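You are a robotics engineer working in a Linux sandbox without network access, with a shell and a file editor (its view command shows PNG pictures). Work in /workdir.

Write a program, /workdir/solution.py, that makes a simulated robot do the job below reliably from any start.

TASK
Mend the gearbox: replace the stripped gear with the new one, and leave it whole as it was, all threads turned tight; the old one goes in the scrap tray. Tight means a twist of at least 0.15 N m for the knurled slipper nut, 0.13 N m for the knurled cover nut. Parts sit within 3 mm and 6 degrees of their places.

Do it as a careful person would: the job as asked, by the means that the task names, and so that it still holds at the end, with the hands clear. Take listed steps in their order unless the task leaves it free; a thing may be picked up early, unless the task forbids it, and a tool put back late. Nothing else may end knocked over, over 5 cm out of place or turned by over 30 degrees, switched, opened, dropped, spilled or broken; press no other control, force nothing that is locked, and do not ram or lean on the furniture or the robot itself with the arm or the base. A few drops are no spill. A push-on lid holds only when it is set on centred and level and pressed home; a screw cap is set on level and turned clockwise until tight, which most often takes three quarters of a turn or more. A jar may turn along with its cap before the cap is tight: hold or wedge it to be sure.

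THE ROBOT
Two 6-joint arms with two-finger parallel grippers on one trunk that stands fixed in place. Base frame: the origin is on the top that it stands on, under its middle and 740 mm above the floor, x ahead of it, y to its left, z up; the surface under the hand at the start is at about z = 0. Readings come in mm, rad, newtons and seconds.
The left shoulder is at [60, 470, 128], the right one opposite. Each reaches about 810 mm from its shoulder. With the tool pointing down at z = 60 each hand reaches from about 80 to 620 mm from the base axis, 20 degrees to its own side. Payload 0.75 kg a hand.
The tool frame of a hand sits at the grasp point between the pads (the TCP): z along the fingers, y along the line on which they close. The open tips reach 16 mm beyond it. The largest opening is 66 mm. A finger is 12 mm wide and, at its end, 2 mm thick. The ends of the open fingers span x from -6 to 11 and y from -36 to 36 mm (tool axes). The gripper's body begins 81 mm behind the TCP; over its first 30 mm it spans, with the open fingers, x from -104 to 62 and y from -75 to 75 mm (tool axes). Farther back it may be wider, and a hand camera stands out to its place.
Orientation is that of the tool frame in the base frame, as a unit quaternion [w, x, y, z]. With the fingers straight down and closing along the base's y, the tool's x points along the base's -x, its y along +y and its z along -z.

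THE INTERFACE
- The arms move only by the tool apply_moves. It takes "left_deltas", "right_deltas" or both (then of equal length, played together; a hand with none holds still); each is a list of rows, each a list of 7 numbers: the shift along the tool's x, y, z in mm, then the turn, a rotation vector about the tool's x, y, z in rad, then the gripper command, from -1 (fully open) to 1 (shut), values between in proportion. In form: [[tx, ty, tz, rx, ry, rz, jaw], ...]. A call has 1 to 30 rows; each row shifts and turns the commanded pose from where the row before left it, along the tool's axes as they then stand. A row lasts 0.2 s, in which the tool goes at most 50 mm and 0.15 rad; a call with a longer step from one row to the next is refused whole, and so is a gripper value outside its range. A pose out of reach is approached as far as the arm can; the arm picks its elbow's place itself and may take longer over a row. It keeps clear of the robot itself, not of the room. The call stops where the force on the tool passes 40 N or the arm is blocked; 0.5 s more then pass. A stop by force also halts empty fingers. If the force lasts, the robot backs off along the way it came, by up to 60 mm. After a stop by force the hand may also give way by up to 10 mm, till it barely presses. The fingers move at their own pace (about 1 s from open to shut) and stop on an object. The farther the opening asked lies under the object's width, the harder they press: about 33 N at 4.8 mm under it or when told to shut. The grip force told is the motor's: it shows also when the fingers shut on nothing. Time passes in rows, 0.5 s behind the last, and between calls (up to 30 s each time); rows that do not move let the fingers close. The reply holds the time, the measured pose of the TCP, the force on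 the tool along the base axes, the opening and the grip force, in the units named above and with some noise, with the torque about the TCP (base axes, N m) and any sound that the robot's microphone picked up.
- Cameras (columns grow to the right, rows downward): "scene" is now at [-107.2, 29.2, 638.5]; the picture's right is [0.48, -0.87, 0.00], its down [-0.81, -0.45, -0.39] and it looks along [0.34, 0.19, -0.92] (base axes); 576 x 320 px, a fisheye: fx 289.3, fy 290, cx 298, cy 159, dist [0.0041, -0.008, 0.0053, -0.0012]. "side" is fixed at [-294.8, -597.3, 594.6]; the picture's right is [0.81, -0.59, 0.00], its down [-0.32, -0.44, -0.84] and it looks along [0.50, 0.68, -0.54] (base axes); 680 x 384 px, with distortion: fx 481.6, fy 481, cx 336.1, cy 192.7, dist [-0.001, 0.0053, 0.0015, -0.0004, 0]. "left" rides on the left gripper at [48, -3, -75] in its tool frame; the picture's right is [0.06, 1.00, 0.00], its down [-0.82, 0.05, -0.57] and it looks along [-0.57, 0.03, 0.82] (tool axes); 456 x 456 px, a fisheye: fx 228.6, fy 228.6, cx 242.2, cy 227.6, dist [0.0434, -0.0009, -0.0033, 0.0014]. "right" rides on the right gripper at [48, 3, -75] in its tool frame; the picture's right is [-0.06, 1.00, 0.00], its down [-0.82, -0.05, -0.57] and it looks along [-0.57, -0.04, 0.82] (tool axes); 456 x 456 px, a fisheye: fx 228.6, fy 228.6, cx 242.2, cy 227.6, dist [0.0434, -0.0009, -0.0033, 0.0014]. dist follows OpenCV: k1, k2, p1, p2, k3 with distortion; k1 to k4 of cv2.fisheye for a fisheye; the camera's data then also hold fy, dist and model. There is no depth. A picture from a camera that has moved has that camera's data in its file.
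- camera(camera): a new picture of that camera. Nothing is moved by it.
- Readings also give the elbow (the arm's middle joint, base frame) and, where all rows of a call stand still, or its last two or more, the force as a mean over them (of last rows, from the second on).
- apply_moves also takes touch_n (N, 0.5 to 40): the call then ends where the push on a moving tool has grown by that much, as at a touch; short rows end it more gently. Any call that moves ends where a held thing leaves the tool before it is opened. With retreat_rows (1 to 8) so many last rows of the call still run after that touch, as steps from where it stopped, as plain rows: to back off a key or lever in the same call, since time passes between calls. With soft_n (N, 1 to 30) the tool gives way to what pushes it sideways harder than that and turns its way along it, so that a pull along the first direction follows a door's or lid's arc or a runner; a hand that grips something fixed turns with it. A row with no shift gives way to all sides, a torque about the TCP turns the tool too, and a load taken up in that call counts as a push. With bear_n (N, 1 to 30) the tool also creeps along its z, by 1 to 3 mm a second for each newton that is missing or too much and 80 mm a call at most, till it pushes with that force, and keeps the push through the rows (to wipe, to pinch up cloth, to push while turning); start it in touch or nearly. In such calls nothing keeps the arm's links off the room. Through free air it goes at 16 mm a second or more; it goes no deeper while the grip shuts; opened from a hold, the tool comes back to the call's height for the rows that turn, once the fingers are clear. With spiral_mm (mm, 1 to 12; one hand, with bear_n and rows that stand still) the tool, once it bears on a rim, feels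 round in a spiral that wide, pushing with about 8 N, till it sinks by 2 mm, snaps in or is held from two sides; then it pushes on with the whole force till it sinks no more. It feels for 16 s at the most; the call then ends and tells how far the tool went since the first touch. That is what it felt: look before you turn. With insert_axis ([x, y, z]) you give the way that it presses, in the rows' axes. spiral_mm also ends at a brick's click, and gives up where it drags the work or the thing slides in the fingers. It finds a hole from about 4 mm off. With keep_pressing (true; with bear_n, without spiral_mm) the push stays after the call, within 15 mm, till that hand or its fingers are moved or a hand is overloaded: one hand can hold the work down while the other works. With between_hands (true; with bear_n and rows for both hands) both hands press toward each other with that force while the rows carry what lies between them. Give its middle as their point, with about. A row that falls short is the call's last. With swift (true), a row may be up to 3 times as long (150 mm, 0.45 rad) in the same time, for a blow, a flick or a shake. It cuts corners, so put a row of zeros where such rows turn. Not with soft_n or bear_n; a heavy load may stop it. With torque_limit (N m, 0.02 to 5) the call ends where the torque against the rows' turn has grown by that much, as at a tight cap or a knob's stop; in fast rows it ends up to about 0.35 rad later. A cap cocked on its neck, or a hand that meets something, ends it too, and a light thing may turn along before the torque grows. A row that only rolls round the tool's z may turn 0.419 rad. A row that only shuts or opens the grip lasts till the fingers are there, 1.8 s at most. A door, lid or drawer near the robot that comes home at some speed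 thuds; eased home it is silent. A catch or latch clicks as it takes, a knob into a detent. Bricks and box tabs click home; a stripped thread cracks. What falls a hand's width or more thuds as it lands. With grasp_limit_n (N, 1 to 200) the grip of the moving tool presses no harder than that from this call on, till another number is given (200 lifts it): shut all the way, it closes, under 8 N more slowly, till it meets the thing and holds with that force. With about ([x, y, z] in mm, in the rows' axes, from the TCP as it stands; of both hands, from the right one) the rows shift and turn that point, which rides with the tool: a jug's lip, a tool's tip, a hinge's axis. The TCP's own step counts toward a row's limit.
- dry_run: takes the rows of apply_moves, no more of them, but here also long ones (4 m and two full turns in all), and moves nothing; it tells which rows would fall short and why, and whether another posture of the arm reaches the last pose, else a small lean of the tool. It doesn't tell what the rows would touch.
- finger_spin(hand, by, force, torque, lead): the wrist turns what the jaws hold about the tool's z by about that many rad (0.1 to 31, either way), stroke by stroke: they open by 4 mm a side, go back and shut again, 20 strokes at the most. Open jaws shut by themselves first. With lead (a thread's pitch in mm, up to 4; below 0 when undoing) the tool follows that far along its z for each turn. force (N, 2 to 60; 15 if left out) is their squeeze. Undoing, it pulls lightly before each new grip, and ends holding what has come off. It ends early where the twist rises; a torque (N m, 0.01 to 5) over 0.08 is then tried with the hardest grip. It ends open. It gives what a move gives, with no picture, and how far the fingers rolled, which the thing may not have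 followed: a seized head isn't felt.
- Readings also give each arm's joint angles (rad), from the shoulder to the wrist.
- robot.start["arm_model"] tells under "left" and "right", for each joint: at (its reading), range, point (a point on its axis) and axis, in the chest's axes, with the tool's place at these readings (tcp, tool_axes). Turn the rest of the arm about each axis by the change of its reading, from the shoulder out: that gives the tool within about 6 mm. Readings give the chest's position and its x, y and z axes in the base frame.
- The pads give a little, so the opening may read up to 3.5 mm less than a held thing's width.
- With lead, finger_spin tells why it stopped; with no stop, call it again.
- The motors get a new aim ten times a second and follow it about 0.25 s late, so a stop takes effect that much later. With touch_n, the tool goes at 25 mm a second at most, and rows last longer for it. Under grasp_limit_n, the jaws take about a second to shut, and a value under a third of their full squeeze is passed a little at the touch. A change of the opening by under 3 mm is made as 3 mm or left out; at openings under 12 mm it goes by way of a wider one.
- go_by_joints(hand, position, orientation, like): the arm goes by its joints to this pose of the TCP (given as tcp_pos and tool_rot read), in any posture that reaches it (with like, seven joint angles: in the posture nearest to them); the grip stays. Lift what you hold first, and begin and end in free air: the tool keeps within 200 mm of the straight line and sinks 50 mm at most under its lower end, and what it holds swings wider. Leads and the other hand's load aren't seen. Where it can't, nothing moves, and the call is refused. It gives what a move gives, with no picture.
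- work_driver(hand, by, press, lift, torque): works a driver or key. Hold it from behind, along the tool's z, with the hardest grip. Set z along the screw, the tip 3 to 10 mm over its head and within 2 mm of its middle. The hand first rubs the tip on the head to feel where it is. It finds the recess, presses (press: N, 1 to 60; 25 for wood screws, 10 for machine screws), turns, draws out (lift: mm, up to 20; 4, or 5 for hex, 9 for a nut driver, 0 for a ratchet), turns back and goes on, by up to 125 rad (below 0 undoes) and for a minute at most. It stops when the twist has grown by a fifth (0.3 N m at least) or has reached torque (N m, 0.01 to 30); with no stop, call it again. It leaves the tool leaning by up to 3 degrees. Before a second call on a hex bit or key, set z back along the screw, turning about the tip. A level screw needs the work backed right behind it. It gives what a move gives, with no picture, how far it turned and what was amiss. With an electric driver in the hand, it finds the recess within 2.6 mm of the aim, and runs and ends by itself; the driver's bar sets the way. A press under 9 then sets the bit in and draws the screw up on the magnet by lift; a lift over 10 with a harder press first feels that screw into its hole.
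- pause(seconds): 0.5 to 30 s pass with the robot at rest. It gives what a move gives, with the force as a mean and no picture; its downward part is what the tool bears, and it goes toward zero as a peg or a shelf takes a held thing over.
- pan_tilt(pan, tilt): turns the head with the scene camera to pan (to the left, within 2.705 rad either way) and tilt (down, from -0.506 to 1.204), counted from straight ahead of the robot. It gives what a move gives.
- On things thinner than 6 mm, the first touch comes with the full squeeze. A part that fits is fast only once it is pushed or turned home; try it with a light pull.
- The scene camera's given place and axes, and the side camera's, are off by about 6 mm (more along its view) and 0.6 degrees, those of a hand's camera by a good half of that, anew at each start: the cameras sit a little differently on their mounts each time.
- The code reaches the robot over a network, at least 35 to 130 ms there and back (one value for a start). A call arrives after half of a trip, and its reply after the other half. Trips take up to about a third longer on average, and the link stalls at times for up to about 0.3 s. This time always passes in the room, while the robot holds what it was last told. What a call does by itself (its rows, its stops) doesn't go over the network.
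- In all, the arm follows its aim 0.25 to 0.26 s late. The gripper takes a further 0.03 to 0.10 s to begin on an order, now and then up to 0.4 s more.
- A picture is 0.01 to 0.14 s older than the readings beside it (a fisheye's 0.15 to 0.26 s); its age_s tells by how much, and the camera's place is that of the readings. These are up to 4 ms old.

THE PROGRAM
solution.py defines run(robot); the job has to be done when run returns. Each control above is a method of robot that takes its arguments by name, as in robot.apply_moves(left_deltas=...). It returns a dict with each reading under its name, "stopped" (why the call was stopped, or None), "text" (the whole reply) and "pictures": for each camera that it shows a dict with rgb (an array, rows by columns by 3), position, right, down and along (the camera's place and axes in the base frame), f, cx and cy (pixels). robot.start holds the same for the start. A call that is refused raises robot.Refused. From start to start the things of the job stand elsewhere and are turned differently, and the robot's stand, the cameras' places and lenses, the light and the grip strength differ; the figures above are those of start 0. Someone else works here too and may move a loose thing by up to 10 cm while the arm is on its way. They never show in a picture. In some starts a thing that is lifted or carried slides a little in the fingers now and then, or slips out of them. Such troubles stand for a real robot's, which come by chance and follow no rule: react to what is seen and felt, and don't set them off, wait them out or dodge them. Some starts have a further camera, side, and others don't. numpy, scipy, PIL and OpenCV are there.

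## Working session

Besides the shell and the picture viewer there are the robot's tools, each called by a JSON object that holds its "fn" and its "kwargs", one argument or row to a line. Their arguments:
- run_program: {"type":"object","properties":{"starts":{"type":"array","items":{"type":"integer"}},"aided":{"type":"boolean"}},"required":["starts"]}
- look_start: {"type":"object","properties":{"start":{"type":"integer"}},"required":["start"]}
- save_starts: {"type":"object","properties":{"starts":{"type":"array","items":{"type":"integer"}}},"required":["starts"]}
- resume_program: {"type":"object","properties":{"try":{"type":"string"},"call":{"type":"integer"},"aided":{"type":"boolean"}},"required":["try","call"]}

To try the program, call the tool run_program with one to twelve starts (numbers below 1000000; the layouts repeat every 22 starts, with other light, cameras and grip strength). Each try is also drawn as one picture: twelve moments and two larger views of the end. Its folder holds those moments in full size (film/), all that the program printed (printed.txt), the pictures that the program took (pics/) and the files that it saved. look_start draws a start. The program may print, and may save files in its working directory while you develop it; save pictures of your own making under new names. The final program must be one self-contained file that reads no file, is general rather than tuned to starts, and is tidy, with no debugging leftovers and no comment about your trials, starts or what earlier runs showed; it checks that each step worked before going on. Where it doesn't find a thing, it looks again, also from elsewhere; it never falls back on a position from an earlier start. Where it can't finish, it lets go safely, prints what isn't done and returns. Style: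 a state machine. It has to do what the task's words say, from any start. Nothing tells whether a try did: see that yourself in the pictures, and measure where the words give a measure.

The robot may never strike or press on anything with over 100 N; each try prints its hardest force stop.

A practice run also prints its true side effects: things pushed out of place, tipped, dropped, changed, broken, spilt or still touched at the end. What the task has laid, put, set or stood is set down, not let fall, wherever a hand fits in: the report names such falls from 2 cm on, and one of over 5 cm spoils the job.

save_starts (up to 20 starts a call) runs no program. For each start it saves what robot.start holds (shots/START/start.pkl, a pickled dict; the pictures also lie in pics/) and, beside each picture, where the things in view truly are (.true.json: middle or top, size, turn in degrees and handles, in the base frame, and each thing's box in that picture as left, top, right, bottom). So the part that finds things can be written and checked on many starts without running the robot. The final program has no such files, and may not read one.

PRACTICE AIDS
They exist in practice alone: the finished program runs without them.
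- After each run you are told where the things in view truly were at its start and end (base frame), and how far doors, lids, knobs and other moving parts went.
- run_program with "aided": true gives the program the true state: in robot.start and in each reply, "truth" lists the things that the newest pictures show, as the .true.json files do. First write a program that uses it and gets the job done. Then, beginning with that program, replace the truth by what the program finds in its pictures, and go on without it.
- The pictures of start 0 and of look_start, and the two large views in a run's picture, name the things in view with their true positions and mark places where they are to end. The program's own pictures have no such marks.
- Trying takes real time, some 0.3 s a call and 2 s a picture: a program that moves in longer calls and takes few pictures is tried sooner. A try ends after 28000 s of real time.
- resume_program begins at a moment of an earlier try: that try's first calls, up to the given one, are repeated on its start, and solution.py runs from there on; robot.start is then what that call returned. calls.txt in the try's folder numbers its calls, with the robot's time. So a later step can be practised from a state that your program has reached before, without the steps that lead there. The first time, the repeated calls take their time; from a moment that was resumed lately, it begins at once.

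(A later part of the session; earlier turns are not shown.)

```bash
cd /workdir/dev; cat src/30_vision.py src/40_models.py
```

```text
# ---------------------------------------------------------------- pictures

FINGER = np.array([[12.4, 18.6, -38], [4.85, 2, 0], [4.85, 0, 0], [-4.85, 0, 0], [-21.6, 4.6, -46]])


def finger_outline(gap, side):
    return (FINGER + (0, gap / 2, 0)) * (1, side, 1)


def off_tint(rgb, tint):
    """How far colours are from a tint, which strong light makes paler."""
    seen, own = rgb / np.sum(rgb, -1, keepdims=True) - 1 / 3, np.divide(tint, sum(tint)) - 1 / 3
    share = np.clip(seen @ own / (own @ own), 0.6, 1.4)
    return np.linalg.norm(seen - np.multiply.outer(share, own), axis=-1)


class Shot:
    """A picture, with the camera's pose and colour channels in which the things stand out."""

    def __init__(self, picture):
        self.rgb = picture['rgb']
        self.focal = np.array([picture['f'], picture.get('fy', picture['f'])])
        self.centre = np.array([picture['cx'], picture['cy']])
        self.dist = picture['dist']
        axes = np.array([picture['right'], picture['down'], picture['along']], float).T
        self.camera = Pose(picture['position'], nearest_rotation(axes))
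        self.size = np.array(self.rgb.shape[1::-1])
        self.masked = np.zeros(self.rgb.shape[:2], np.uint8)
        self.channels = {}

    def channel(self, name):
        if name.startswith('not '):
            return -self.channel(name[4:])
        if name not in self.channels:
            r, g, b = np.moveaxis(self.rgb.astype(np.float32), 2, 0)
            grey = (r + g + b) / 3
            self.channels[name] = {
                'R': lambda: np.log(r + 30), 'G': lambda: np.log(g + 30), 'B': lambda: np.log(b + 30),
                'light': lambda: np.log(grey + 12),
                'dark': lambda: -np.log(grey + 12),
                'black': lambda: -grey / 100,
                'blue': lambda: (b - r) / (grey + 25),
                'yellow': lambda: (r - b) / (grey + 25) * 1.3,
                'red': lambda: (r - g) / (grey + 25),
                'green': lambda: (g - (r + b) / 2) / (grey + 25) * 1.5}[name]()
        return self.channels[name]

    def slopes(self, name):
        if (name, 'slopes') not in self.channels:
            clear = self.masked == 0
            clear[[0, -1]] = clear[:, [0, -1]] = False
            self.channels[name, 'slopes'] = [gaussian_filter(self.channel(name), 1.6, order=order) * clear
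                                             for order in ((0, 1), (1, 0))]
        return self.channels[name, 'slopes']

    def colour(self, pixels):
        """The median colour at those of the pixels that are in view."""
        index = np.round(pixels[self.shows(pixels)]).astype(int)
        return np.median(self.rgb[index[:, 1], index[:, 0]], 0) + 1.0 if len(index) else np.ones(3)

    def lens(self, points):
        """Pixels of points given in the camera's axes."""
        radius = np.hypot(points[..., 0], points[..., 1]) + 1e-9
        angle = np.arctan2(radius, points[..., 2])
        bent = angle * np.polyval([*self.dist[::-1], 1], angle ** 2)
        return points[..., :2] * (bent / radius)[..., None] * self.focal + self.centre

    def project(self, points):
        return self.lens(self.camera.inv()(points))

    def mask_hand(self, mount, gap):
        """Mask what the fingers and the lens's rim hide."""
        width, height = self.size
        rows, columns = np.mgrid[:height, :width]
        masked = (np.hypot(columns - self.centre[0], rows - self.centre[1]) > 255) | (rows > 385)
        masked = masked.astype(np.uint8)
        for side, border in ((-1, 0), (1, width)):
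            corners = finger_outline(gap, side)
            corners[4] += (corners[4] - corners[3]) * 0.15
            dense = np.vstack([np.linspace(a, b, 6) for a, b in zip(corners, corners[1:])])
            line = self.lens(mount.inv()(dense))
            polygon = np.vstack([[border, line[0, 1] - 10], line, [line[-1, 0], height], [border, height]])
            cv2.fillPoly(masked, [np.round(polygon).astype(np.int32)], 1)
        self.masked = cv2.dilate(masked, cv2.getStructuringElement(cv2.MORPH_ELLIPSE, (7, 7)))

    def shows(self, pixels):
        inside = np.all((pixels > 5) & (pixels < self.size - 6), axis=-1)
        index = np.clip(np.round(pixels).astype(int), 0, self.size - 1)
        return inside & (self.masked[index[..., 1], index[..., 0]] == 0)

    def find_edges(self, channel, pixels, normals, reach):
        """The steepest fall of the channel along each normal: its pixel and a weight."""
        reach = np.reshape(reach, (-1, 1))
        steps = np.arange(-np.ceil(reach.max()) - 2, np.ceil(reach.max()) + 2.01, 0.5)
        across = normals[:, ::-1] * (-1, 1)
        grid = (pixels[:, None, None] + normals[:, None, None] * steps[:, None, None]
                + across[:, None, None] * np.array([-1.2, 0, 1.2])[:, None])
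        falls = []
        for name in ('R', 'G', 'B') if channel == 'any' else (channel,):
            values = map_coordinates(self.channel(name), [grid[..., 1], grid[..., 0]], order=1, mode='nearest')
            falls.append(-2 * gaussian_filter1d(values.mean(2), 1.6, axis=1, order=1, mode='nearest'))
        fall = np.sqrt(np.mean(np.square(falls), 0)) if channel == 'any' else falls[0]
        peak = (fall >= np.roll(fall, 1, 1)) & (fall >= np.roll(fall, -1, 1)) & (np.abs(steps) <= reach)
        score = np.minimum(fall, 0.25) * peak * np.exp(-0.6 * (steps / reach) ** 2)
        best, row = np.clip(score.argmax(1), 1, len(steps) - 2), np.arange(len(pixels))
        before, top, after = fall[row, best - 1], fall[row, best], fall[row, best + 1]
        finer = np.clip(0.5 * (before - after) / np.minimum(before - 2 * top + after, -1e-9), -1, 1)
        found = pixels + normals * (steps[best] + finer / 2)[:, None]
        return found, np.clip((top - 0.012) / 0.04, 0, 1) * peak[row, best]


class Prism:
    """An upright convex piece of a thing. Its rim is looked for as a fall of one channel outward.

    rim: 'outline' (far top and near foot), 'top', 'far', 'near' or None. A hole hides nothing.
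    rough: how far teeth or coils stray from the rim.
    """

    def __init__(self, outline, foot, top, channel=None, rim=None, solid=True, rough=0.0):
        self.points, self.normals = outline
        self.foot, self.top, self.channel, self.rim, self.solid, self.rough = foot, top, channel, rim, solid, rough
        self.faces = np.vstack([np.c_[self.normals, np.zeros(len(self.normals))], UP, -UP])
        self.depths = np.r_[(self.points * self.normals).sum(1), top, -foot]

    def edge(self, eye):
        """Rim points that are seen from the eye, their outward normals and their tangents."""
        near = ((eye[:2] - self.points) * self.normals).sum(1) > 0
        z = np.where(near & (self.rim != 'top'), self.foot, self.top)
        keep = {'far': ~near, 'near': near}.get(self.rim, np.ones(len(z), bool))
        return np.c_[self.points, z][keep], self.faces[:-2][keep], np.cross(UP, self.faces[:-2][keep])

    def distance(self, points):
        return (points @ self.faces.T - self.depths).max(-1)

    def hides(self, eye, points, margin):
        room = self.depths + margin - self.faces @ eye
        rate = (points - eye) @ self.faces.T
        with np.errstate(all='ignore'):
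            at = room / rate
        enter = np.maximum(np.where(rate < 0, at, 0).max(1), 0)
        leave = np.where(rate > 0, at, 1).min(1)
        return enter < np.minimum(leave, 1 - (2 * margin + 0.5) / np.linalg.norm(points - eye, axis=1))


class Easel(Prism):
    """The leaflet: a sheet that leans back from the front edge of its base, which shows from behind."""

    def __init__(self, from_behind=False, width=420.0, depth=193.0, height=265.0, lean=30 * DEG):
        super().__init__(rectangle(width, depth), 0, height, 'any' if from_behind else 'light', 'outline')
        side, back, slope = np.eye(3)[0], np.eye(3)[1], np.array([0, np.sin(lean), np.cos(lean)])
        front, up = -back * depth / 2, slope * height / slope[2]
        across, along = np.linspace(-0.47, 0.47, 20)[:, None] * width * side, np.linspace(0.05, 0.95, 12)[:, None]
        runs = [(front + across, -slope, side), (front + up + across, slope, side)]
        runs += [(front + along * up + out * width / 2, out, slope) for out in (side, -side)]
        if from_behind:
            runs += [(across - front, back, side)]
            runs += [(front + along * depth * back + out * width / 2, out, back) for out in (side, -side)]
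        self.border = [np.vstack([np.broadcast_to(run[i], run[0].shape) for run in runs]) for i in range(3)]
        face = np.cross(side, slope)
        self.faces, self.depths = np.vstack([self.faces, face]), np.r_[self.depths, face @ front]

    def edge(self, eye):
        return self.border


def circle(radius, x=0.0, y=0.0, count=36):
    around = (np.arange(count) + 0.5) * 2 * np.pi / count
    normals = np.c_[np.cos(around), np.sin(around)]
    return normals * radius + (x, y), normals


def rectangle(length, width, corner=0.0, x=0.0, y=0.0):
    points, normals = [], []
    for side in (1, -1):
        for along in np.linspace(-0.47, 0.47, 16):
            points.append((along * (length - 2 * corner), side * width / 2))
            normals.append((0.0, side))
        for along in np.linspace(-0.45, 0.45, 10):
            points.append((side * length / 2, along * (width - 2 * corner)))
            normals.append((side, 0.0))
    return np.add(points, (x, y)), np.array(normals)


def egg(x0, r0, x1, r1):
    """The hull of two circles on the x axis."""
    split = np.arccos((r0 - r1) / (x1 - x0))
    large, small = np.linspace(split, 2 * np.pi - split, 26), np.linspace(-split, split, 10)
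    around = np.r_[large, small, [split] * 9, [-split] * 9]
    share = np.r_[[0] * 26, [1] * 10, np.linspace(0.1, 0.9, 9), np.linspace(0.1, 0.9, 9)]
    normals = np.c_[np.cos(around), np.sin(around)]
    return normals * (r0 + (r1 - r0) * share)[:, None] + np.c_[x0 + (x1 - x0) * share, 0 * share], normals


def hidden(shot, points, things):
    """Which of the points lie behind one of the things, each a model and its pose."""
    behind = np.zeros(len(points), bool)
    for model, place in things:
        back = place.inv()
        for prism in model:
            if prism.solid:
                behind |= prism.hides(back(shot.camera.p), back(points), 1.2)
    return behind


class Edges:
    """Rim points of a model as a shot should show them, and where it does show them."""

    def __init__(self, shot, model, pose, others=()):
        self.shot = shot
        to_camera = shot.camera.inv() * pose
        eye = to_camera.inv().p
        found, channels, rough = [np.zeros((3, 0, 3))], [], []
        for prism in model:
            if prism.rim is None:
                continue
            edge = np.array(prism.edge(eye))
            seen = shot.shows(shot.lens(to_camera(edge[0])))
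            for other in model:
                if other is not prism and other.solid and seen.any():
                    seen &= ~other.hides(eye, edge[0], 0.6)
            found.append(edge[:, seen & ~hidden(shot, pose(edge[0]), others)])
            channels += [prism.channel] * found[-1].shape[1]
            rough += [prism.rough] * found[-1].shape[1]
        (self.points, outward, tangents), self.channels = np.concatenate(found, 1), np.array(channels)
        self.pixels = shot.lens(to_camera(self.points))
        along = shot.lens(to_camera(self.points + 0.2 * tangents)) - self.pixels
        out = shot.lens(to_camera(self.points + 0.2 * outward)) - self.pixels
        self.normals = along[:, ::-1] * (1, -1) / np.linalg.norm(along, axis=1)[:, None]
        scale = (self.normals * out).sum(1) / 0.2
        self.normals *= np.sign(scale)[:, None]
        self.slack = np.abs(scale) * rough
        self.found, self.weights = self.pixels.copy(), np.zeros(len(self.points))

    def match(self, reach):
        for channel in set(self.channels):
            own = self.channels == channel
            self.found[own], self.weights[own] = self.shot.find_edges(
                channel, self.pixels[own], self.normals[own], reach + self.slack[own])
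        return self

    def misses(self, to_camera):
        return ((self.shot.lens(to_camera(self.points)) - self.found) * self.normals).sum(1)

    def scores(self, pixels):
        """How well the picture's edges back each of many sets of pixels for the points."""
        index = np.clip(np.round(pixels).astype(int), 0, self.shot.size - 1)
        total = np.zeros(len(pixels))
        for channel in set(self.channels):
            own = self.channels == channel
            x, y = index[:, own, 0], index[:, own, 1]
            dx, dy = self.shot.slopes('light' if channel == 'any' else channel)
            fall = -dx[y, x] * self.normals[own, 0] - dy[y, x] * self.normals[own, 1]
            total += np.clip(np.abs(fall) if channel == 'any' else fall, 0, 0.06).sum(1)
        return total


class Fit:
    """The pose of a model that best matches a shot, near a guess.

    spread: how far each of the six freedoms may be off the guess (mm, rad; in the base axes).
    """

    def __init__(self, shot, model, guess, spread, others=(), reaches=(6, 4, 2.5, 2)):
        spread, state, back = np.asarray(spread, float), np.zeros(6), shot.camera.inv()
        self.pose, self.good, self.count = guess, 0, 0
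        for reach in reaches:
            edges = self.edges = Edges(shot, model, self.pose, others).match(reach)
            if len(edges.points) < 6:
                return
            for _ in range(4):
                def misses(x):
                    return edges.misses(back * guess.nudged(x * spread))
                miss = misses(state)
                slope = np.stack([(misses(state + unit) - miss) / 1e-3 for unit in np.eye(6) * 1e-3], 1)
                scatter = 0.25 * reach + edges.slack / 2
                weight = edges.weights / (scatter ** 2 + miss ** 2) / 4
                information = slope.T @ (slope * weight[:, None]) + np.eye(6)
                state = state - np.linalg.solve(information, slope.T @ (weight * miss) + state)
            self.pose = guess.nudged(state * spread)
        self.backed = (np.abs(edges.misses(back * self.pose)) < 0.9 + edges.slack) & (edges.weights > 0.3)
        self.good, self.count = int(self.backed.sum()), len(edges.points)

    @property
    def share(self):
        return self.good / max(self.count, 1)

    def has_tint(self, channel, tint):
        """Whether the picture has that colour just inside the rims that were found in the channel."""
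        edges = self.edges
        inside = edges.found - edges.normals * (3 + edges.slack[:, None])
        return off_tint(edges.shot.colour(inside[self.backed & (edges.channels == channel)]), tint) < 0.09


def search(shot, model, guesses, shift, step, others=(), count=1):
    """The best few poses on a level grid about each of the guesses."""
    shifts = np.arange(-(shift // step), shift // step + 1) * step
    shifts = np.array([(x, y, 0) for x in shifts for y in shifts])
    scores = np.zeros((len(guesses), len(shifts)))
    for guess, row in zip(guesses, scores):
        edges = Edges(shot, model, guess, others)
        row += edges.scores(shot.project(guess(edges.points) + shifts[:, None]))
    places, best = np.array([guess.p for guess in guesses])[:, None] + shifts, []
    for _ in range(count):
        i, j = np.unravel_index(scores.argmax(), scores.shape)
        best.append(guesses[i].shifted(shifts[j]))
        scores[np.linalg.norm(places - places[i, j], axis=-1) < 4 * step] = -1
    return best


def locate(shot, model, guesses, shift, spread, others=()):
    """The fit from the first of the guesses, unless a search within the shift of them all finds a better one."""
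    fit = Fit(shot, model, guesses[0], spread, others)
    if fit.share > 0.8:
        return fit
    found = Fit(shot, model, search(shot, model, guesses, shift, max(1, shift / 8), others)[0], spread, others)
    return found if found.good > fit.good + 2 else fit


def angles(span, step):
    """Angles of up to span degrees either way, the smallest first."""
    return np.array(sorted(np.arange(-(span // step), span // step + 1) * step * DEG, key=abs))


def turns(pose, span, step):
    return [pose.turned(angle, pose.p) for angle in angles(span, step)]


def fit_fingers(shots, mount):
    """The camera's pose from the fingertips, by the fingers' outlines in shots with their gaps."""
    spread = np.array([4, 4, 5] + [0.35 * DEG] * 3)

    def samples(gap):
        points, tangents = [], []
        for side in (1, -1):
            corners = finger_outline(gap, side)
            for i, shares in ((0, np.linspace(0.2, 0.9, 10)), (2, np.linspace(0.25, 0.8, 5)),
                              (3, np.linspace(0.06, 1, 14))):
                run = corners[i + 1] - corners[i]
                points.append(corners[i] + run * shares[:, None])
                tangents.append(np.tile(run * side, (len(shares), 1)))
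        return np.vstack(points), np.vstack(tangents)

    def outline(shot, gap, camera):
        points, tangents = samples(gap)
        pixels = shot.lens(camera.inv()(points))
        along = shot.lens(camera.inv()(points + 0.01 * tangents)) - pixels
        return points, pixels, along[:, ::-1] * (-1, 1) / np.linalg.norm(along, axis=1)[:, None]

    grid = np.mgrid[-8:8.1:1, -8:8.1:1, -14:14.1:2].reshape(3, -1).T @ mount.R.T
    total = 0
    for shot, gap in shots[:3]:
        points, _, normals = outline(shot, gap, mount)
        pixels = shot.lens(mount.inv()(points - grid[:, None]))
        dark = shot.channel('black')
        inner, outer = (map_coordinates(dark, (pixels + s * normals)[..., ::-1].transpose(2, 0, 1), order=1)
                        for s in (-2, 2))
        total = total + np.clip(inner - outer, 0, 0.5).sum(1)
    state = np.r_[grid[total.argmax()], 0, 0, 0] / spread
    for reach in (4, 2, 2):
        matches = []
        for shot, gap in shots:
            points, pixels, normals = outline(shot, gap, mount.nudged(state * spread))
            matches.append((shot, points, normals, *shot.find_edges('black', pixels, normals, reach)))

        def misses(x):
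            back = mount.nudged(x * spread).inv()
            return np.concatenate([((shot.lens(back(points)) - found) * normals).sum(1) * weights
                                   for shot, points, normals, found, weights in matches] + [0.3 * x])
        state = least_squares(misses, state, loss='cauchy', f_scale=0.25 * reach).x
    return mount.nudged(state * spread)


# ---------------------------------------------------------------- the things

STUD_X = 56.0       # the cover's stud, from the shaft along the gearbox
BOARD_TOP, TRAY_FLOOR = 6.0, 4.0

CASE = [
    Prism(rectangle(175.4, 101, x=-2.8), 3, 10, 'dark', 'outline', solid=False, rough=0.3),
    Prism(egg(0, 35.2, 55.2, 17.5), 59.5, 66, 'blue', 'outline'),
    Prism(circle(6.8, -51.5, count=16), 56, 77.7, 'light', 'top'),
    Prism(circle(4.2, -51.5, count=12), 56, 77.7, 'dark', 'top', solid=False),
    Prism(circle(33, -45), 8, 56),
    Prism(egg(-3, 24, 42, 22), 8, 60)]
SHAFT = Prism(circle(4, count=12), 66, 131)
FITTINGS = [SHAFT, Prism(circle(4, STUD_X, count=12), 66, 109), Prism(circle(9, 35, count=12), 66, 84)]
COVER = [Prism(egg(0, 32.9, STUD_X, 15.5), 0, 33, 'any', 'top'), Prism(circle(16.2), 33, 69),
         Prism(circle(14.5, count=24), 69, 72.2, 'any', 'top', rough=0.3)]
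BOARD = [Prism(rectangle(181, 121), 2, 6, 'yellow', 'outline', solid=False)]
TRAY = [Prism(rectangle(148.6, 109.4, 14), 23, 24.5, 'red', 'far'),
        Prism(rectangle(147, 106.8, 14), 3.8, 5, 'red', 'near', solid=False)]


def placed(model, x, z):
    """The model's pieces moved along x and up."""
    return [Prism((p.points + (x, 0), p.normals), p.foot + z, p.top + z, p.channel, p.rim, p.solid, p.rough)
            for p in model]


def bore(radius, top, channel='any', x=0.0):
    return Prism(circle(radius, x, count=18), 0, top, channel, 'top', solid=False)


THINGS = {
    'gearbox': (CASE + placed([Prism(egg(0, 33.4, STUD_X, 15.6), 0, 33, 'light', 'top'),
                               Prism(circle(14.6), 33, 72, 'light', 'top')], 0, 66)
                + placed([Prism(circle(9.5, count=24), 0, 13, 'blue', 'outline')], STUD_X, 99)),
    'board': BOARD, 'tray': TRAY}
LEAFLET = [Easel()]

Thread = namedtuple('Thread', 'pitch turns tight')      # turns: from tight till it lies loose on the tip

# A gate is where a part that is lowered may land on something instead of slipping over it: the height of its
# foot there, how far it must sink to be through, and the offsets (x, y, twist) at which to try.
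Gate = namedtuple('Gate', 'z sink offsets loose')
SHIFTS = [(0, 0, 0)] * 2 + [(r * np.cos(a), r * np.sin(a), 0) for r, count in ((1.4, 6), (2.5, 8))
                            for a in np.arange(count) * 2 * np.pi / count]
SHAFT_TIP = Gate(131, 4, SHIFTS, True)
PINION = Gate(84, 4, [(0, 0, a * DEG) for a in (0, 2.2, -2.2, 1.1, -1.1, 3.3)], False)
UNDER_KNOB = Gate(101, 4, SHIFTS, True)
STUD_HOLE = Gate(82, 4, [(x / 2, 0, y / STUD_X) for x, y, _ in SHIFTS], True)


class Part:
    """A part that comes off the gearbox: what it is, and what we know of where it is.

    Heights count from its foot. The fingers are `width` apart on it and cover `pinch`, from and to a height.
    `face` is the height of the rims that locate it best, `seat` that of its foot in the gearbox, and `ledge`
    that of a flange under the open fingers.
    """

    def __init__(self, name, model, width, pinch, face, seat, tint, x=0.0, gates=(SHAFT_TIP,), thread=None,
                 ledge=0.0):
        self.name, self.model, self.width, self.pinch, self.face = name, model, width, pinch, face
        self.seat, self.tint, self.x, self.gates, self.thread, self.ledge = seat, tint, x, gates, thread, ledge
        self.radius = np.linalg.norm(model[0].points, axis=1).max()
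        self.round = self.radius < 30
        self.where = 'mounted'      # or 'held', 'loose' or 'lost'
        self.rise = 0.0             # over its seat, while mounted
        self.pose = None            # while loose; while lost, where it was last
        self.grip = self.held = None    # how the hand has it, and its pose from the fingertips
        self.onward = None          # the grip that takes it on, if it has to be laid down on its way
        self.tight = thread is not None
        self.askew = False          # it sits wrongly, so it has to be laid down and taken afresh

    @property
    def opening(self):
        return min(WIDEST, self.width + (10 if self.thread else 14))

    @property
    def free_rise(self):
        return self.thread.pitch * self.thread.turns if self.thread else 0.0

    @property
    def clear(self):
        """The height of its foot at which it passes over the gearbox."""
        return 148.0 if self.x else 142.0

    def grasp(self, at, yaw, lean):
        """The fingertips' pose on the part standing at a pose. A nut is taken on the wrist's own axis."""
        low, high = self.pinch
        middle = at.p + UP * ((low + high) / 2 + 5 * abs(np.sin(lean)))
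        return Pose(middle, grip_axes(yaw, lean)) * Pose((TIP.p[0] if self.thread else 1.0, 0, (high - low) / 2))

    def carried(self, to, yaw):
        """The fingertips' pose that brings the held part to a pose; a round one keeps to the hand's yaw."""
        if not self.round:
            yaw = to.yaw - (Pose(R=grip_axes(0, self.grip.lean)) * self.held).yaw
        axes = grip_axes(yaw, self.grip.lean)
        return Pose(to.p - axes @ self.held.p, axes)

    def shows_in(self, fit, share):
        """Whether the fit has found enough of the part's rims, and its colour inside them."""
        return fit.share > share and fit.good >= 10 and fit.has_tint(self.model[0].channel, self.tint)

    def levelled(self, pose):
        return Pose.upright(*(pose(UP * self.face) - UP * self.face), pose.yaw)


def make_parts():
    """The parts in the order in which they come off, and last the new gear."""
    def gear(name, radius, rough, tint):
        model = [Prism(circle(radius, count=40), 0, 7.5, 'any', 'top', rough=rough),
                 Prism(circle(15.7, count=24), 7.5, 11.8, 'any', 'far'), bore(3.95, 11.8, 'dark')]
        return Part(name, model, 55, (-3.5, 7.5), 11, 74, tint, gates=(SHAFT_TIP, PINION))

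    return [
        Part('cover nut', [Prism(circle(9.4, count=28), 3.2, 12.6, 'blue', 'outline', rough=0.15), bore(3, 13)],
             19, (4, 13), 13, 99, (38, 86, 177), STUD_X, [Gate(108.5, 1.3, SHIFTS, True)], Thread(1.0, 6.5, 0.13)),
        Part('cover', COVER + [bore(2.95, 33, 'dark', STUD_X)],
             32.3, (52, 70), 33, 66, (160, 155, 152), 0, (UNDER_KNOB, STUD_HOLE)),
        Part('slipper nut', [Prism(circle(11, count=28), 3.2, 10.7, 'red', 'outline', rough=0.15), bore(4, 11)],
             21.8, (3, 11), 11, 121, (238, 34, 27), 0, [Gate(131, 1.3, SHIFTS, True)], Thread(1.25, 6.3, 0.15)),
        Part('collar', [Prism(circle(10.2, count=28), 2.6, 6.2, 'yellow', 'outline'), bore(4.15, 7)],
             19, (-0.5, 7), 7, 114, (205, 148, 44)),
        Part('spring', [Prism(circle(6.75, count=32), 3.5, 12, 'green', 'outline', rough=0.4)],
             13.8, (2.5, 12), 11.5, 101, (45, 130, 50)),
        Part('pressure plate', [Prism(circle(19), 0, 3.1, 'any', 'top'),
                                Prism(circle(9.2, count=24), 3.1, 11.2, 'any', 'far'), bore(4.05, 11)],
             18.6, (3.1, 11), 7, 90, (180, 175, 175), ledge=3.1),
        Part('friction disc', [Prism(circle(20.5), 0.6, 3.8, 'red', 'outline'), bore(4.15, 4)],
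             39.5, (-3.5, 4), 4, 86, (205, 88, 54)),
        gear('stripped gear', 26.6, 1.6, (200, 160, 100)), gear('new gear', 27.7, 1.0, (240, 235, 225))]
```

```bash
cd /workdir/dev; cat src/50_survey.py src/60_plan.py
```

```text
# ---------------------------------------------------------------- finding the things

def find_things(shot, models):
    """Rough poses of the tray, the board, the gearbox and the leaflet from a scene picture."""
    def find(name, guesses, shift, share, model=None):
        model, fits = model or models[name], []
        for rough in search(shot, model, guesses, shift, 7, count=4):
            start = search(shot, model, turns(rough, 6, 1.5), 9, 3)[0]
            fits.append(Fit(shot, model, start, [6, 6, 3, 0.01, 0.01, 0.06], reaches=(4, 2.5, 2)))
        fit = max(fits, key=lambda fit: fit.good)
        if fit.share < share or fit.good < 25:
            raise Trouble(f'the {name} is not in view')
        return Pose.upright(*fit.pose.p[:2], 0, fit.pose.yaw)

    table = [pose for x in (150, 380) for y in (-300, -100, 100, 300) for pose in turns(Pose((x, y, 0)), 90, 9)]
    tray, board = find('tray', table, 119, 0.6), find('board', table, 119, 0.6)
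    row = tray.p - board.p
    row = Pose.upright(*(board.p + row / 2)[:2], 0, np.arctan2(row[1], row[0]))
    behind = row * Pose((0, 245, 0))
    easel = [Easel(from_behind=behind.inv()(shot.camera.p)[1] > 0)]
    return {'tray': tray, 'board': board, 'gearbox': find('gearbox', turns(row, 180, 6), 126, 0.45),
            'leaflet': find('leaflet', turns(behind, 27, 3), 140, 0.4, easel)}


# ---------------------------------------------------------------- calibration

class Survey:
    """Finds the arms' joint offsets and the fixed things' places from many hand pictures."""

    def __init__(self, arms, places, models):
        self.arms, self.places, self.models = arms, places, models
        self.first = dict(places)
        self.views = []

    def add(self, arm, shot):
        rough = sum(view[0] is arm for view in self.views) < 2
        self.views.append((arm, arm.q.copy(), shot, {}))
        for name, model in self.models.items():
            guess = self.places[name]
            others = [(self.models[n], self.places[n]) for n in self.models if n != name]
            if len(Edges(shot, model, guess, others).points) < 30:
                continue
            start = search(shot, model, turns(guess, 9 if rough else 5, 1.5), 45 if rough else 18, 3, others)[0]
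            fit = Fit(shot, model, start, [6, 6, 12] + [4 * DEG] * 3, others, (8, 5, 3, 2))
            if fit.share > 0.55 and fit.good > 22:
                self.views[-1][3][name] = fit.edges
        self.solve()
        return bool(self.views[-1][3])

    def refine(self):
        for arm, q, shot, seen in self.views:
            shot.camera = arm.pose_at(q) * arm.mount
            for name in seen:
                others = [(self.models[n], self.places[n]) for n in self.models if n != name]
                seen[name] = Edges(shot, self.models[name], self.places[name], others).match(3)
        return self.solve()

    def solve(self):
        names = list(self.places)

        def unpack(x):
            offsets = {arm: x[6 * i:6 * i + 6] / 100 for i, arm in enumerate(self.arms)}
            rest = x[6 * len(self.arms):].reshape(-1, 3)
            return offsets, {name: self.first[name].nudged(np.array([dx, dy, 0, 0, 0, turn / 100]))
                             for name, (dx, dy, turn) in zip(names, rest)}

        def misses(x):
            offsets, places = unpack(x)
            parts = [x / prior]
            for arm, q, _, seen in self.views:
                back = (arm.chain(q + offsets[arm])[0] * TIP * arm.mount).inv()
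                parts += [edges.misses(back * places[name]) * edges.weights / 3 for name, edges in seen.items()]
            return np.concatenate(parts)

        prior = np.array([3, 3, 3, 10, 10, 10] * len(self.arms) + [30, 30, 15] * len(names), float)
        x = np.concatenate([arm.offset * 100 for arm in self.arms]
                           + [self.first[n].step_to(self.places[n])[[0, 1, 5]] * (1, 1, 100) for n in names])
        result = least_squares(misses, x, loss='soft_l1', f_scale=0.4, max_nfev=12)
        offsets, places = unpack(result.x)
        self.places.update(places)
        for arm in self.arms:
            arm.offset = offsets[arm]
        return 3 * np.median(np.abs(result.fun[len(x):])) if len(result.fun) > len(x) else np.inf


# ---------------------------------------------------------------- planning

# The yaw of a grip counts from the gearbox's. From there the hand can turn a nut clockwise by the span.
Grip = namedtuple('Grip', 'arm yaw lean span', defaults=[0.0])
LEANS = np.array([0, 3, -3, 6, -6, 9, -9, 12, -12, 15, -15, 19, -19, 24, -24, 29, -29, 35, -35]) * DEG
YAWS = np.array(sorted(range(-165, 181, 15), key=abs)) * DEG
MOST_ROLL = 2.75
TRAVEL_HEIGHT = 155.0
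LINK_RADIUS = 16.0
MAST = [Prism(circle(55, 16, count=12), 0, 60), Prism(circle(32, 0, count=12), 0, 330)]
ARM_FOOT = [Prism(circle(116, count=16), 0, 45)]
NEAREST_SPOT = 215.0    # from a shoulder; any nearer, the arm is too stiff to feel the table
SLABS = {'gearbox': [Prism(rectangle(175, 101, x=-3), 0, 10)], 'board': [Prism(rectangle(181, 121), 0, 14)],
         'tray': [Prism(rectangle(150, 110), 0, 28)]}
TRAY_WALLS = ([Prism(rectangle(3, 110, x=x), 0, 28) for x in (-73.5, 73.5)]
              + [Prism(rectangle(150, 3, y=y), 0, 28) for y in (-53.5, 53.5)])
HAND_BODY = np.vstack([np.mgrid[-107:60:10j, -75:75:9j, -97:-127:2j].reshape(3, -1).T,
                       np.mgrid[25:65:3j, -22:22:3j, -76:-76:1j].reshape(3, -1).T])


def hand_points(gap):
    """Points on the outside of the hand, from the fingertips."""
    fingers = [(x, side * (gap / 2 + 2 + 0.44 * up), -up) for up in (0, 6, 12, 20, 28, 36, 50, 65, 80)
               for x in (4.85 + 0.2 * up, 0, -4.85 - 0.36 * up) for side in (1, -1)]
    return np.vstack([fingers, HAND_BODY])


def outline_points(part):
    return np.vstack([np.c_[prism.points, np.full(len(prism.points), z)]
                      for prism in part.model[:2] for z in (prism.foot, prism.top)])


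def distances(points, things):
    """How far each point is from the nearest of the things, each a model and its pose."""
    return np.min([prism.distance(place.inv()(points)) for model, place in things for prism in model], 0)


def clearance(points, things):
    return distances(points, things).min()


class Bench:
    """Where the things stand, and which grips, ways and free spots that leaves."""

    def __init__(self, arms, parts):
        self.arms, self.parts, self.places = arms, parts, {}
        self.shunned = []       # spots where something was in the way

    def mount(self, part, z=None):
        """The part's pose on its shaft or stud, with its foot at a height or where it now is."""
        return self.places['gearbox'] * Pose((part.x, 0, part.seat + part.rise if z is None else z))

    def in_tray(self, pose):
        return np.all(np.abs(self.places['tray'].inv()(pose.p)) < (50, 30, 12))

    def taken(self, point):
        """Whether one of the loose parts lies at the point."""
        return any(part.where == 'loose' and length(part.pose.p - point) < 10 for part in self.parts)

    def shuns(self, point):
        return any(length(spot.p - point) < 65 for spot in self.shunned)

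    def mounted(self, but=None):
        return [(part.model, self.mount(part)) for part in self.parts if part.where == 'mounted' and part is not but]

    def gearbox_model(self):
        """The gearbox with the large parts that are now on it."""
        cover = self.parts[1]
        return THINGS['gearbox'] if cover.where == 'mounted' else CASE + FITTINGS

    def tall(self):
        return [(LEAFLET, self.places['leaflet']), (MAST, Pose())]

    def things(self, but=None, on=None):
        """All that stands on the table, but one part and the thing that it lies on."""
        things = [(model, self.places[name]) for name, model in SLABS.items() if name != on]
        things += [(TRAY_WALLS, self.places['tray'])]
        things += [(part.model, part.pose) for part in self.parts if part.where == 'loose' and part is not but]
        things += [(ARM_FOOT, Pose.upright(*arm.shoulder[:2])) for arm in self.arms]
        return things + [(CASE[1:] + FITTINGS, self.places['gearbox'])] + self.mounted(but) + self.tall()

    def support(self, point):
        """The name and the height of what a part lies on at a point."""
        for name, z in (('tray', TRAY_FLOOR), ('board', BOARD_TOP), ('gearbox', 12.0)):
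            if clearance(np.array([[*point[:2], 1]]), [(SLABS[name], self.places[name])]) < 0:
                return name, z
        return 'table', 0.0

    def links_clear(self, arm, path, room):
        """Whether the arm's links keep off the leaflet along a path of joint readings."""
        return clearance(np.vstack([arm.links(q) for q in path]), self.tall()[:1]) > room

    def suits(self, arm, pose, gap, things, room, spare=6.0):
        """Whether the hand gets to the pose with room to spare."""
        if arm.spare(pose) < spare or abs(arm.roll(pose)) > MOST_ROLL:
            return False
        points = pose(hand_points(gap))
        if clearance(points, things) < room or clearance(points, self.tall()) < 15:
            return False
        q = arm.solve(pose)
        return q is not None and self.links_clear(arm, [q], LINK_RADIUS + 10)

    def route(self, arm, target, height, part=None):
        """Joint readings that lead to the target: up to the height at least, across and down.

        The hand crosses on a line; where the wrist cannot follow that, the arm swings by its joints.
        """
        points = hand_points(arm.gap)
        if part is not None:
            points = np.vstack([points, part.held(outline_points(part))])

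        def room(path, things):
            return clearance(np.vstack([arm.pose_at(q)(points) for q in path]), things)
        for swings, z, detour in product((False, True), (height, 200, 250, 295), (False, True)):
            z = max(z, height)
            stops = [arm.at_height(max(z, arm.pose.p[2] - 60)), arm.at_height(max(z, target.p[2]), target)]
            if detour:
                between = (stops[0].p + stops[1].p) / 2 - 60 * self.places['leaflet'].R[:, 1]
                stops.insert(1, Pose(between, grip_axes(arm.bearing(between) + arm.roll(target))))
            with suppress(Trouble):
                path = arm.track(arm.line(stops[:1], 30), arm.q)
                if swings:
                    across = arm.swing(stops[1:], path[-1])
                else:
                    across = arm.track(arm.line(stops[1:], 30, stops[0]), path[-1])
                path += across + arm.track(arm.line([target], 30, stops[-1]), across[-1])
                if (room(path, self.tall()) > 8 and self.links_clear(arm, path, LINK_RADIUS + 2)
                        and (not swings or room(across, self.things()) > 8)):
                    return path
        raise Trouble(f'the {arm.side} hand has no free way to {np.round(target.p)}')

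    def beside(self, part):
        """What the fingers have to keep off when they are on the part in the gearbox."""
        if part.x:
            return [([self.parts[1].model[1]], self.mount(self.parts[1], self.parts[1].seat))]
        return [(FITTINGS[1:], self.places['gearbox'])]

    def viewpoint(self, arm, point, z, yaw=0.0, lean=0.0):
        """A pose of the hand at a height, as nearly over the point as is safe."""
        axes, shifts = grip_axes(arm.bearing(point) + yaw, lean), np.mgrid[-240:241:12, -240:241:12].reshape(2, -1).T
        for shift in sorted(shifts, key=length):
            pose = Pose([*(point[:2] + shift), z], axes)
            if self.suits(arm, pose, WIDEST, self.things(), 30, 20):
                return pose
        raise Trouble(f'the {arm.side} hand cannot look at {np.round(point)}')

    def stroke(self, part, arm, lean):
        """The grip at the counterclockwise end of the longest span through which the hand can turn a nut."""
        best, run = Grip(arm, 0, lean), 0
        for yaw in arm.bearing(self.mount(part).p) + np.arange(0.05 - MOST_ROLL, MOST_ROLL, 0.1):
            pose = part.grasp(self.mount(part, part.seat), yaw, lean)
            fits = (arm.spare(pose.shifted(UP * (part.clear - part.seat))) > 0
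                    and self.suits(arm, pose, part.opening, self.beside(part), 1.5))
            run = run + 1 if fits else 0
            if 0.1 * (run - 1) > best.span:
                best = Grip(arm, yaw - self.places['gearbox'].yaw, lean, 0.1 * (run - 1))
        return best

    def strokes(self, part, working):
        """Grips that turn the nut, the best first: a long span and little lean."""
        def cost(grip):
            return 0.13 * abs(grip.lean) / DEG + 0.4 * (grip.arm is not working) + max(0, 3.5 - grip.span)
        found = []
        for lean in LEANS:
            found += [grip for grip in (self.stroke(part, arm, lean) for arm in self.arms) if grip.span > 0.65]
            found.sort(key=cost)
            while found and cost(found[0]) <= 0.13 * abs(lean) / DEG:
                yield found.pop(0)
        yield from found

    def mount_grips(self, part, working):
        """Grips that lift the part off the gearbox or set it on, the best first."""
        box, options = self.places['gearbox'], []
        for arm, lean, yaw in product(self.arms, LEANS, YAWS):
            poses = [part.grasp(self.mount(part, z), box.yaw + yaw, lean) for z in (part.seat, part.clear)]
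            spare = min(arm.spare(pose) for pose in poses)
            if spare > 6 and (part.round or abs(np.cos(yaw)) < 0.72):
                cost = abs(lean) / DEG + 2.5 * (arm is not working) + 0.2 * max(0, 16 - spare)
                cost += 1.5 * (1 - np.cos(yaw)) if part.round else 10 * np.cos(yaw) ** 2
                cost += 3 * max(0, abs(arm.roll(poses[0])) - 2)
                options.append((cost, Grip(arm, yaw, lean), poses))
        for _, grip, poses in sorted(options, key=lambda option: option[0]):
            if all(self.suits(grip.arm, pose, part.opening, self.beside(part), 3) for pose in poses):
                yield grip

    def table_yaw(self, part, at, grip, rooms=(14, 6, 2), spare=6.0):
        """The hand's yaw at which the grip takes the part where it stands, with the most room; or None."""
        arm, things = grip.arm, self.things(part, self.support(at.p)[0])
        yaws = arm.bearing(at.p) + YAWS[:-1] if part.round else [at.yaw + grip.yaw]
        for room, yaw in product(rooms, yaws):
            pose = part.grasp(at, yaw, grip.lean)
            if (arm.spare(pose.shifted(UP * (part.clear - at.p[2]))) > spare
                    and self.suits(arm, pose, part.opening, things, room, spare)):
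                return yaw
        return None

    def grips(self, part, at, working):
        """Grips on the part where it stands at a pose, or in the gearbox without one; the best first."""
        if at is None:
            return (self.strokes if part.thread else self.mount_grips)(part, working)
        arms = sorted(self.arms, key=lambda arm: arm is not working)
        options = (Grip(arm, yaw, lean) for lean, arm, yaw in product(LEANS, arms, YAWS[:1] if part.round else YAWS))
        return (grip for grip in options if self.table_yaw(part, at, grip) is not None)

    def free_spot(self, part, grips):
        """The nearest pose on the table where the part is clear of all else and in reach of the grips, or None.

        The thin disc goes on the pressure plate's hub if it can: there the fingers get well down over its rim.
        """
        plate, disc = self.parts[5:7]
        if part is disc and plate.where == 'loose':
            hub = plate.pose.shifted(UP * plate.model[1].top)
            if all(self.table_yaw(part, hub, grip, [6]) is not None for grip in grips) and not self.shuns(hub.p):
                return hub
        box, things, outline = self.places['gearbox'], self.things(part), outline_points(part)
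        spots = np.mgrid[110:521:14, -364:365:14, 0:1].reshape(3, -1).T
        leaflet = self.places['leaflet'].inv()(spots)
        spots = spots[(leaflet[:, 1] < -100) | (np.abs(leaflet[:, 0]) > 230) & (leaflet[:, 1] < 40)]
        spots = spots[distances(spots + UP, things) > 20 + min(part.radius, 33)]
        spots = [spot for spot in spots if not self.shuns(spot)
                 and all(length((spot - arm.shoulder)[:2]) > NEAREST_SPOT for arm in self.arms)]
        for spot in sorted(spots, key=lambda spot: length(spot - box.p) + 0.3 * length(spot - grips[0].arm.shoulder)):
            for yaw in [0] if part.round else box.yaw + np.array([0, 1, -1, 2, -2, 3, -3, 4]) * 45 * DEG:
                at = Pose.upright(*spot, yaw)
                if (clearance(at(outline), things) > 20
                        and all(self.table_yaw(part, at, grip, [10], 15) is not None for grip in grips)):
                    return at
        return None

    def in_the_tray(self):
        return self.places['tray'].shifted(UP * TRAY_FLOOR)

    def plan(self, part, goal, working):
        """The grip that takes the part toward its goal and, if it has to stop on the table, the one that goes on."""
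        source = part.pose if part.where == 'loose' else None
        target = self.in_the_tray() if goal == 'tray' else None
        if goal == 'table':
            pairs = ((grip, grip) for grip in self.grips(part, source, working))
        else:
            first, second = (source, target) if source is None else (target, source)
            for grip in self.grips(part, first, working):
                if self.table_yaw(part, second, grip) is not None:
                    return grip, None
            pairs = product(*(islice(self.grips(part, at, working), 8) for at in (source, target)))
        tried = set()
        for pair in pairs:
            kind = tuple((grip.arm, grip.lean, part.round or grip.yaw) for grip in pair)
            if kind not in tried and self.free_spot(part, pair):
                return pair
            tried.add(kind)
        raise Trouble('no hand can take it there')
```

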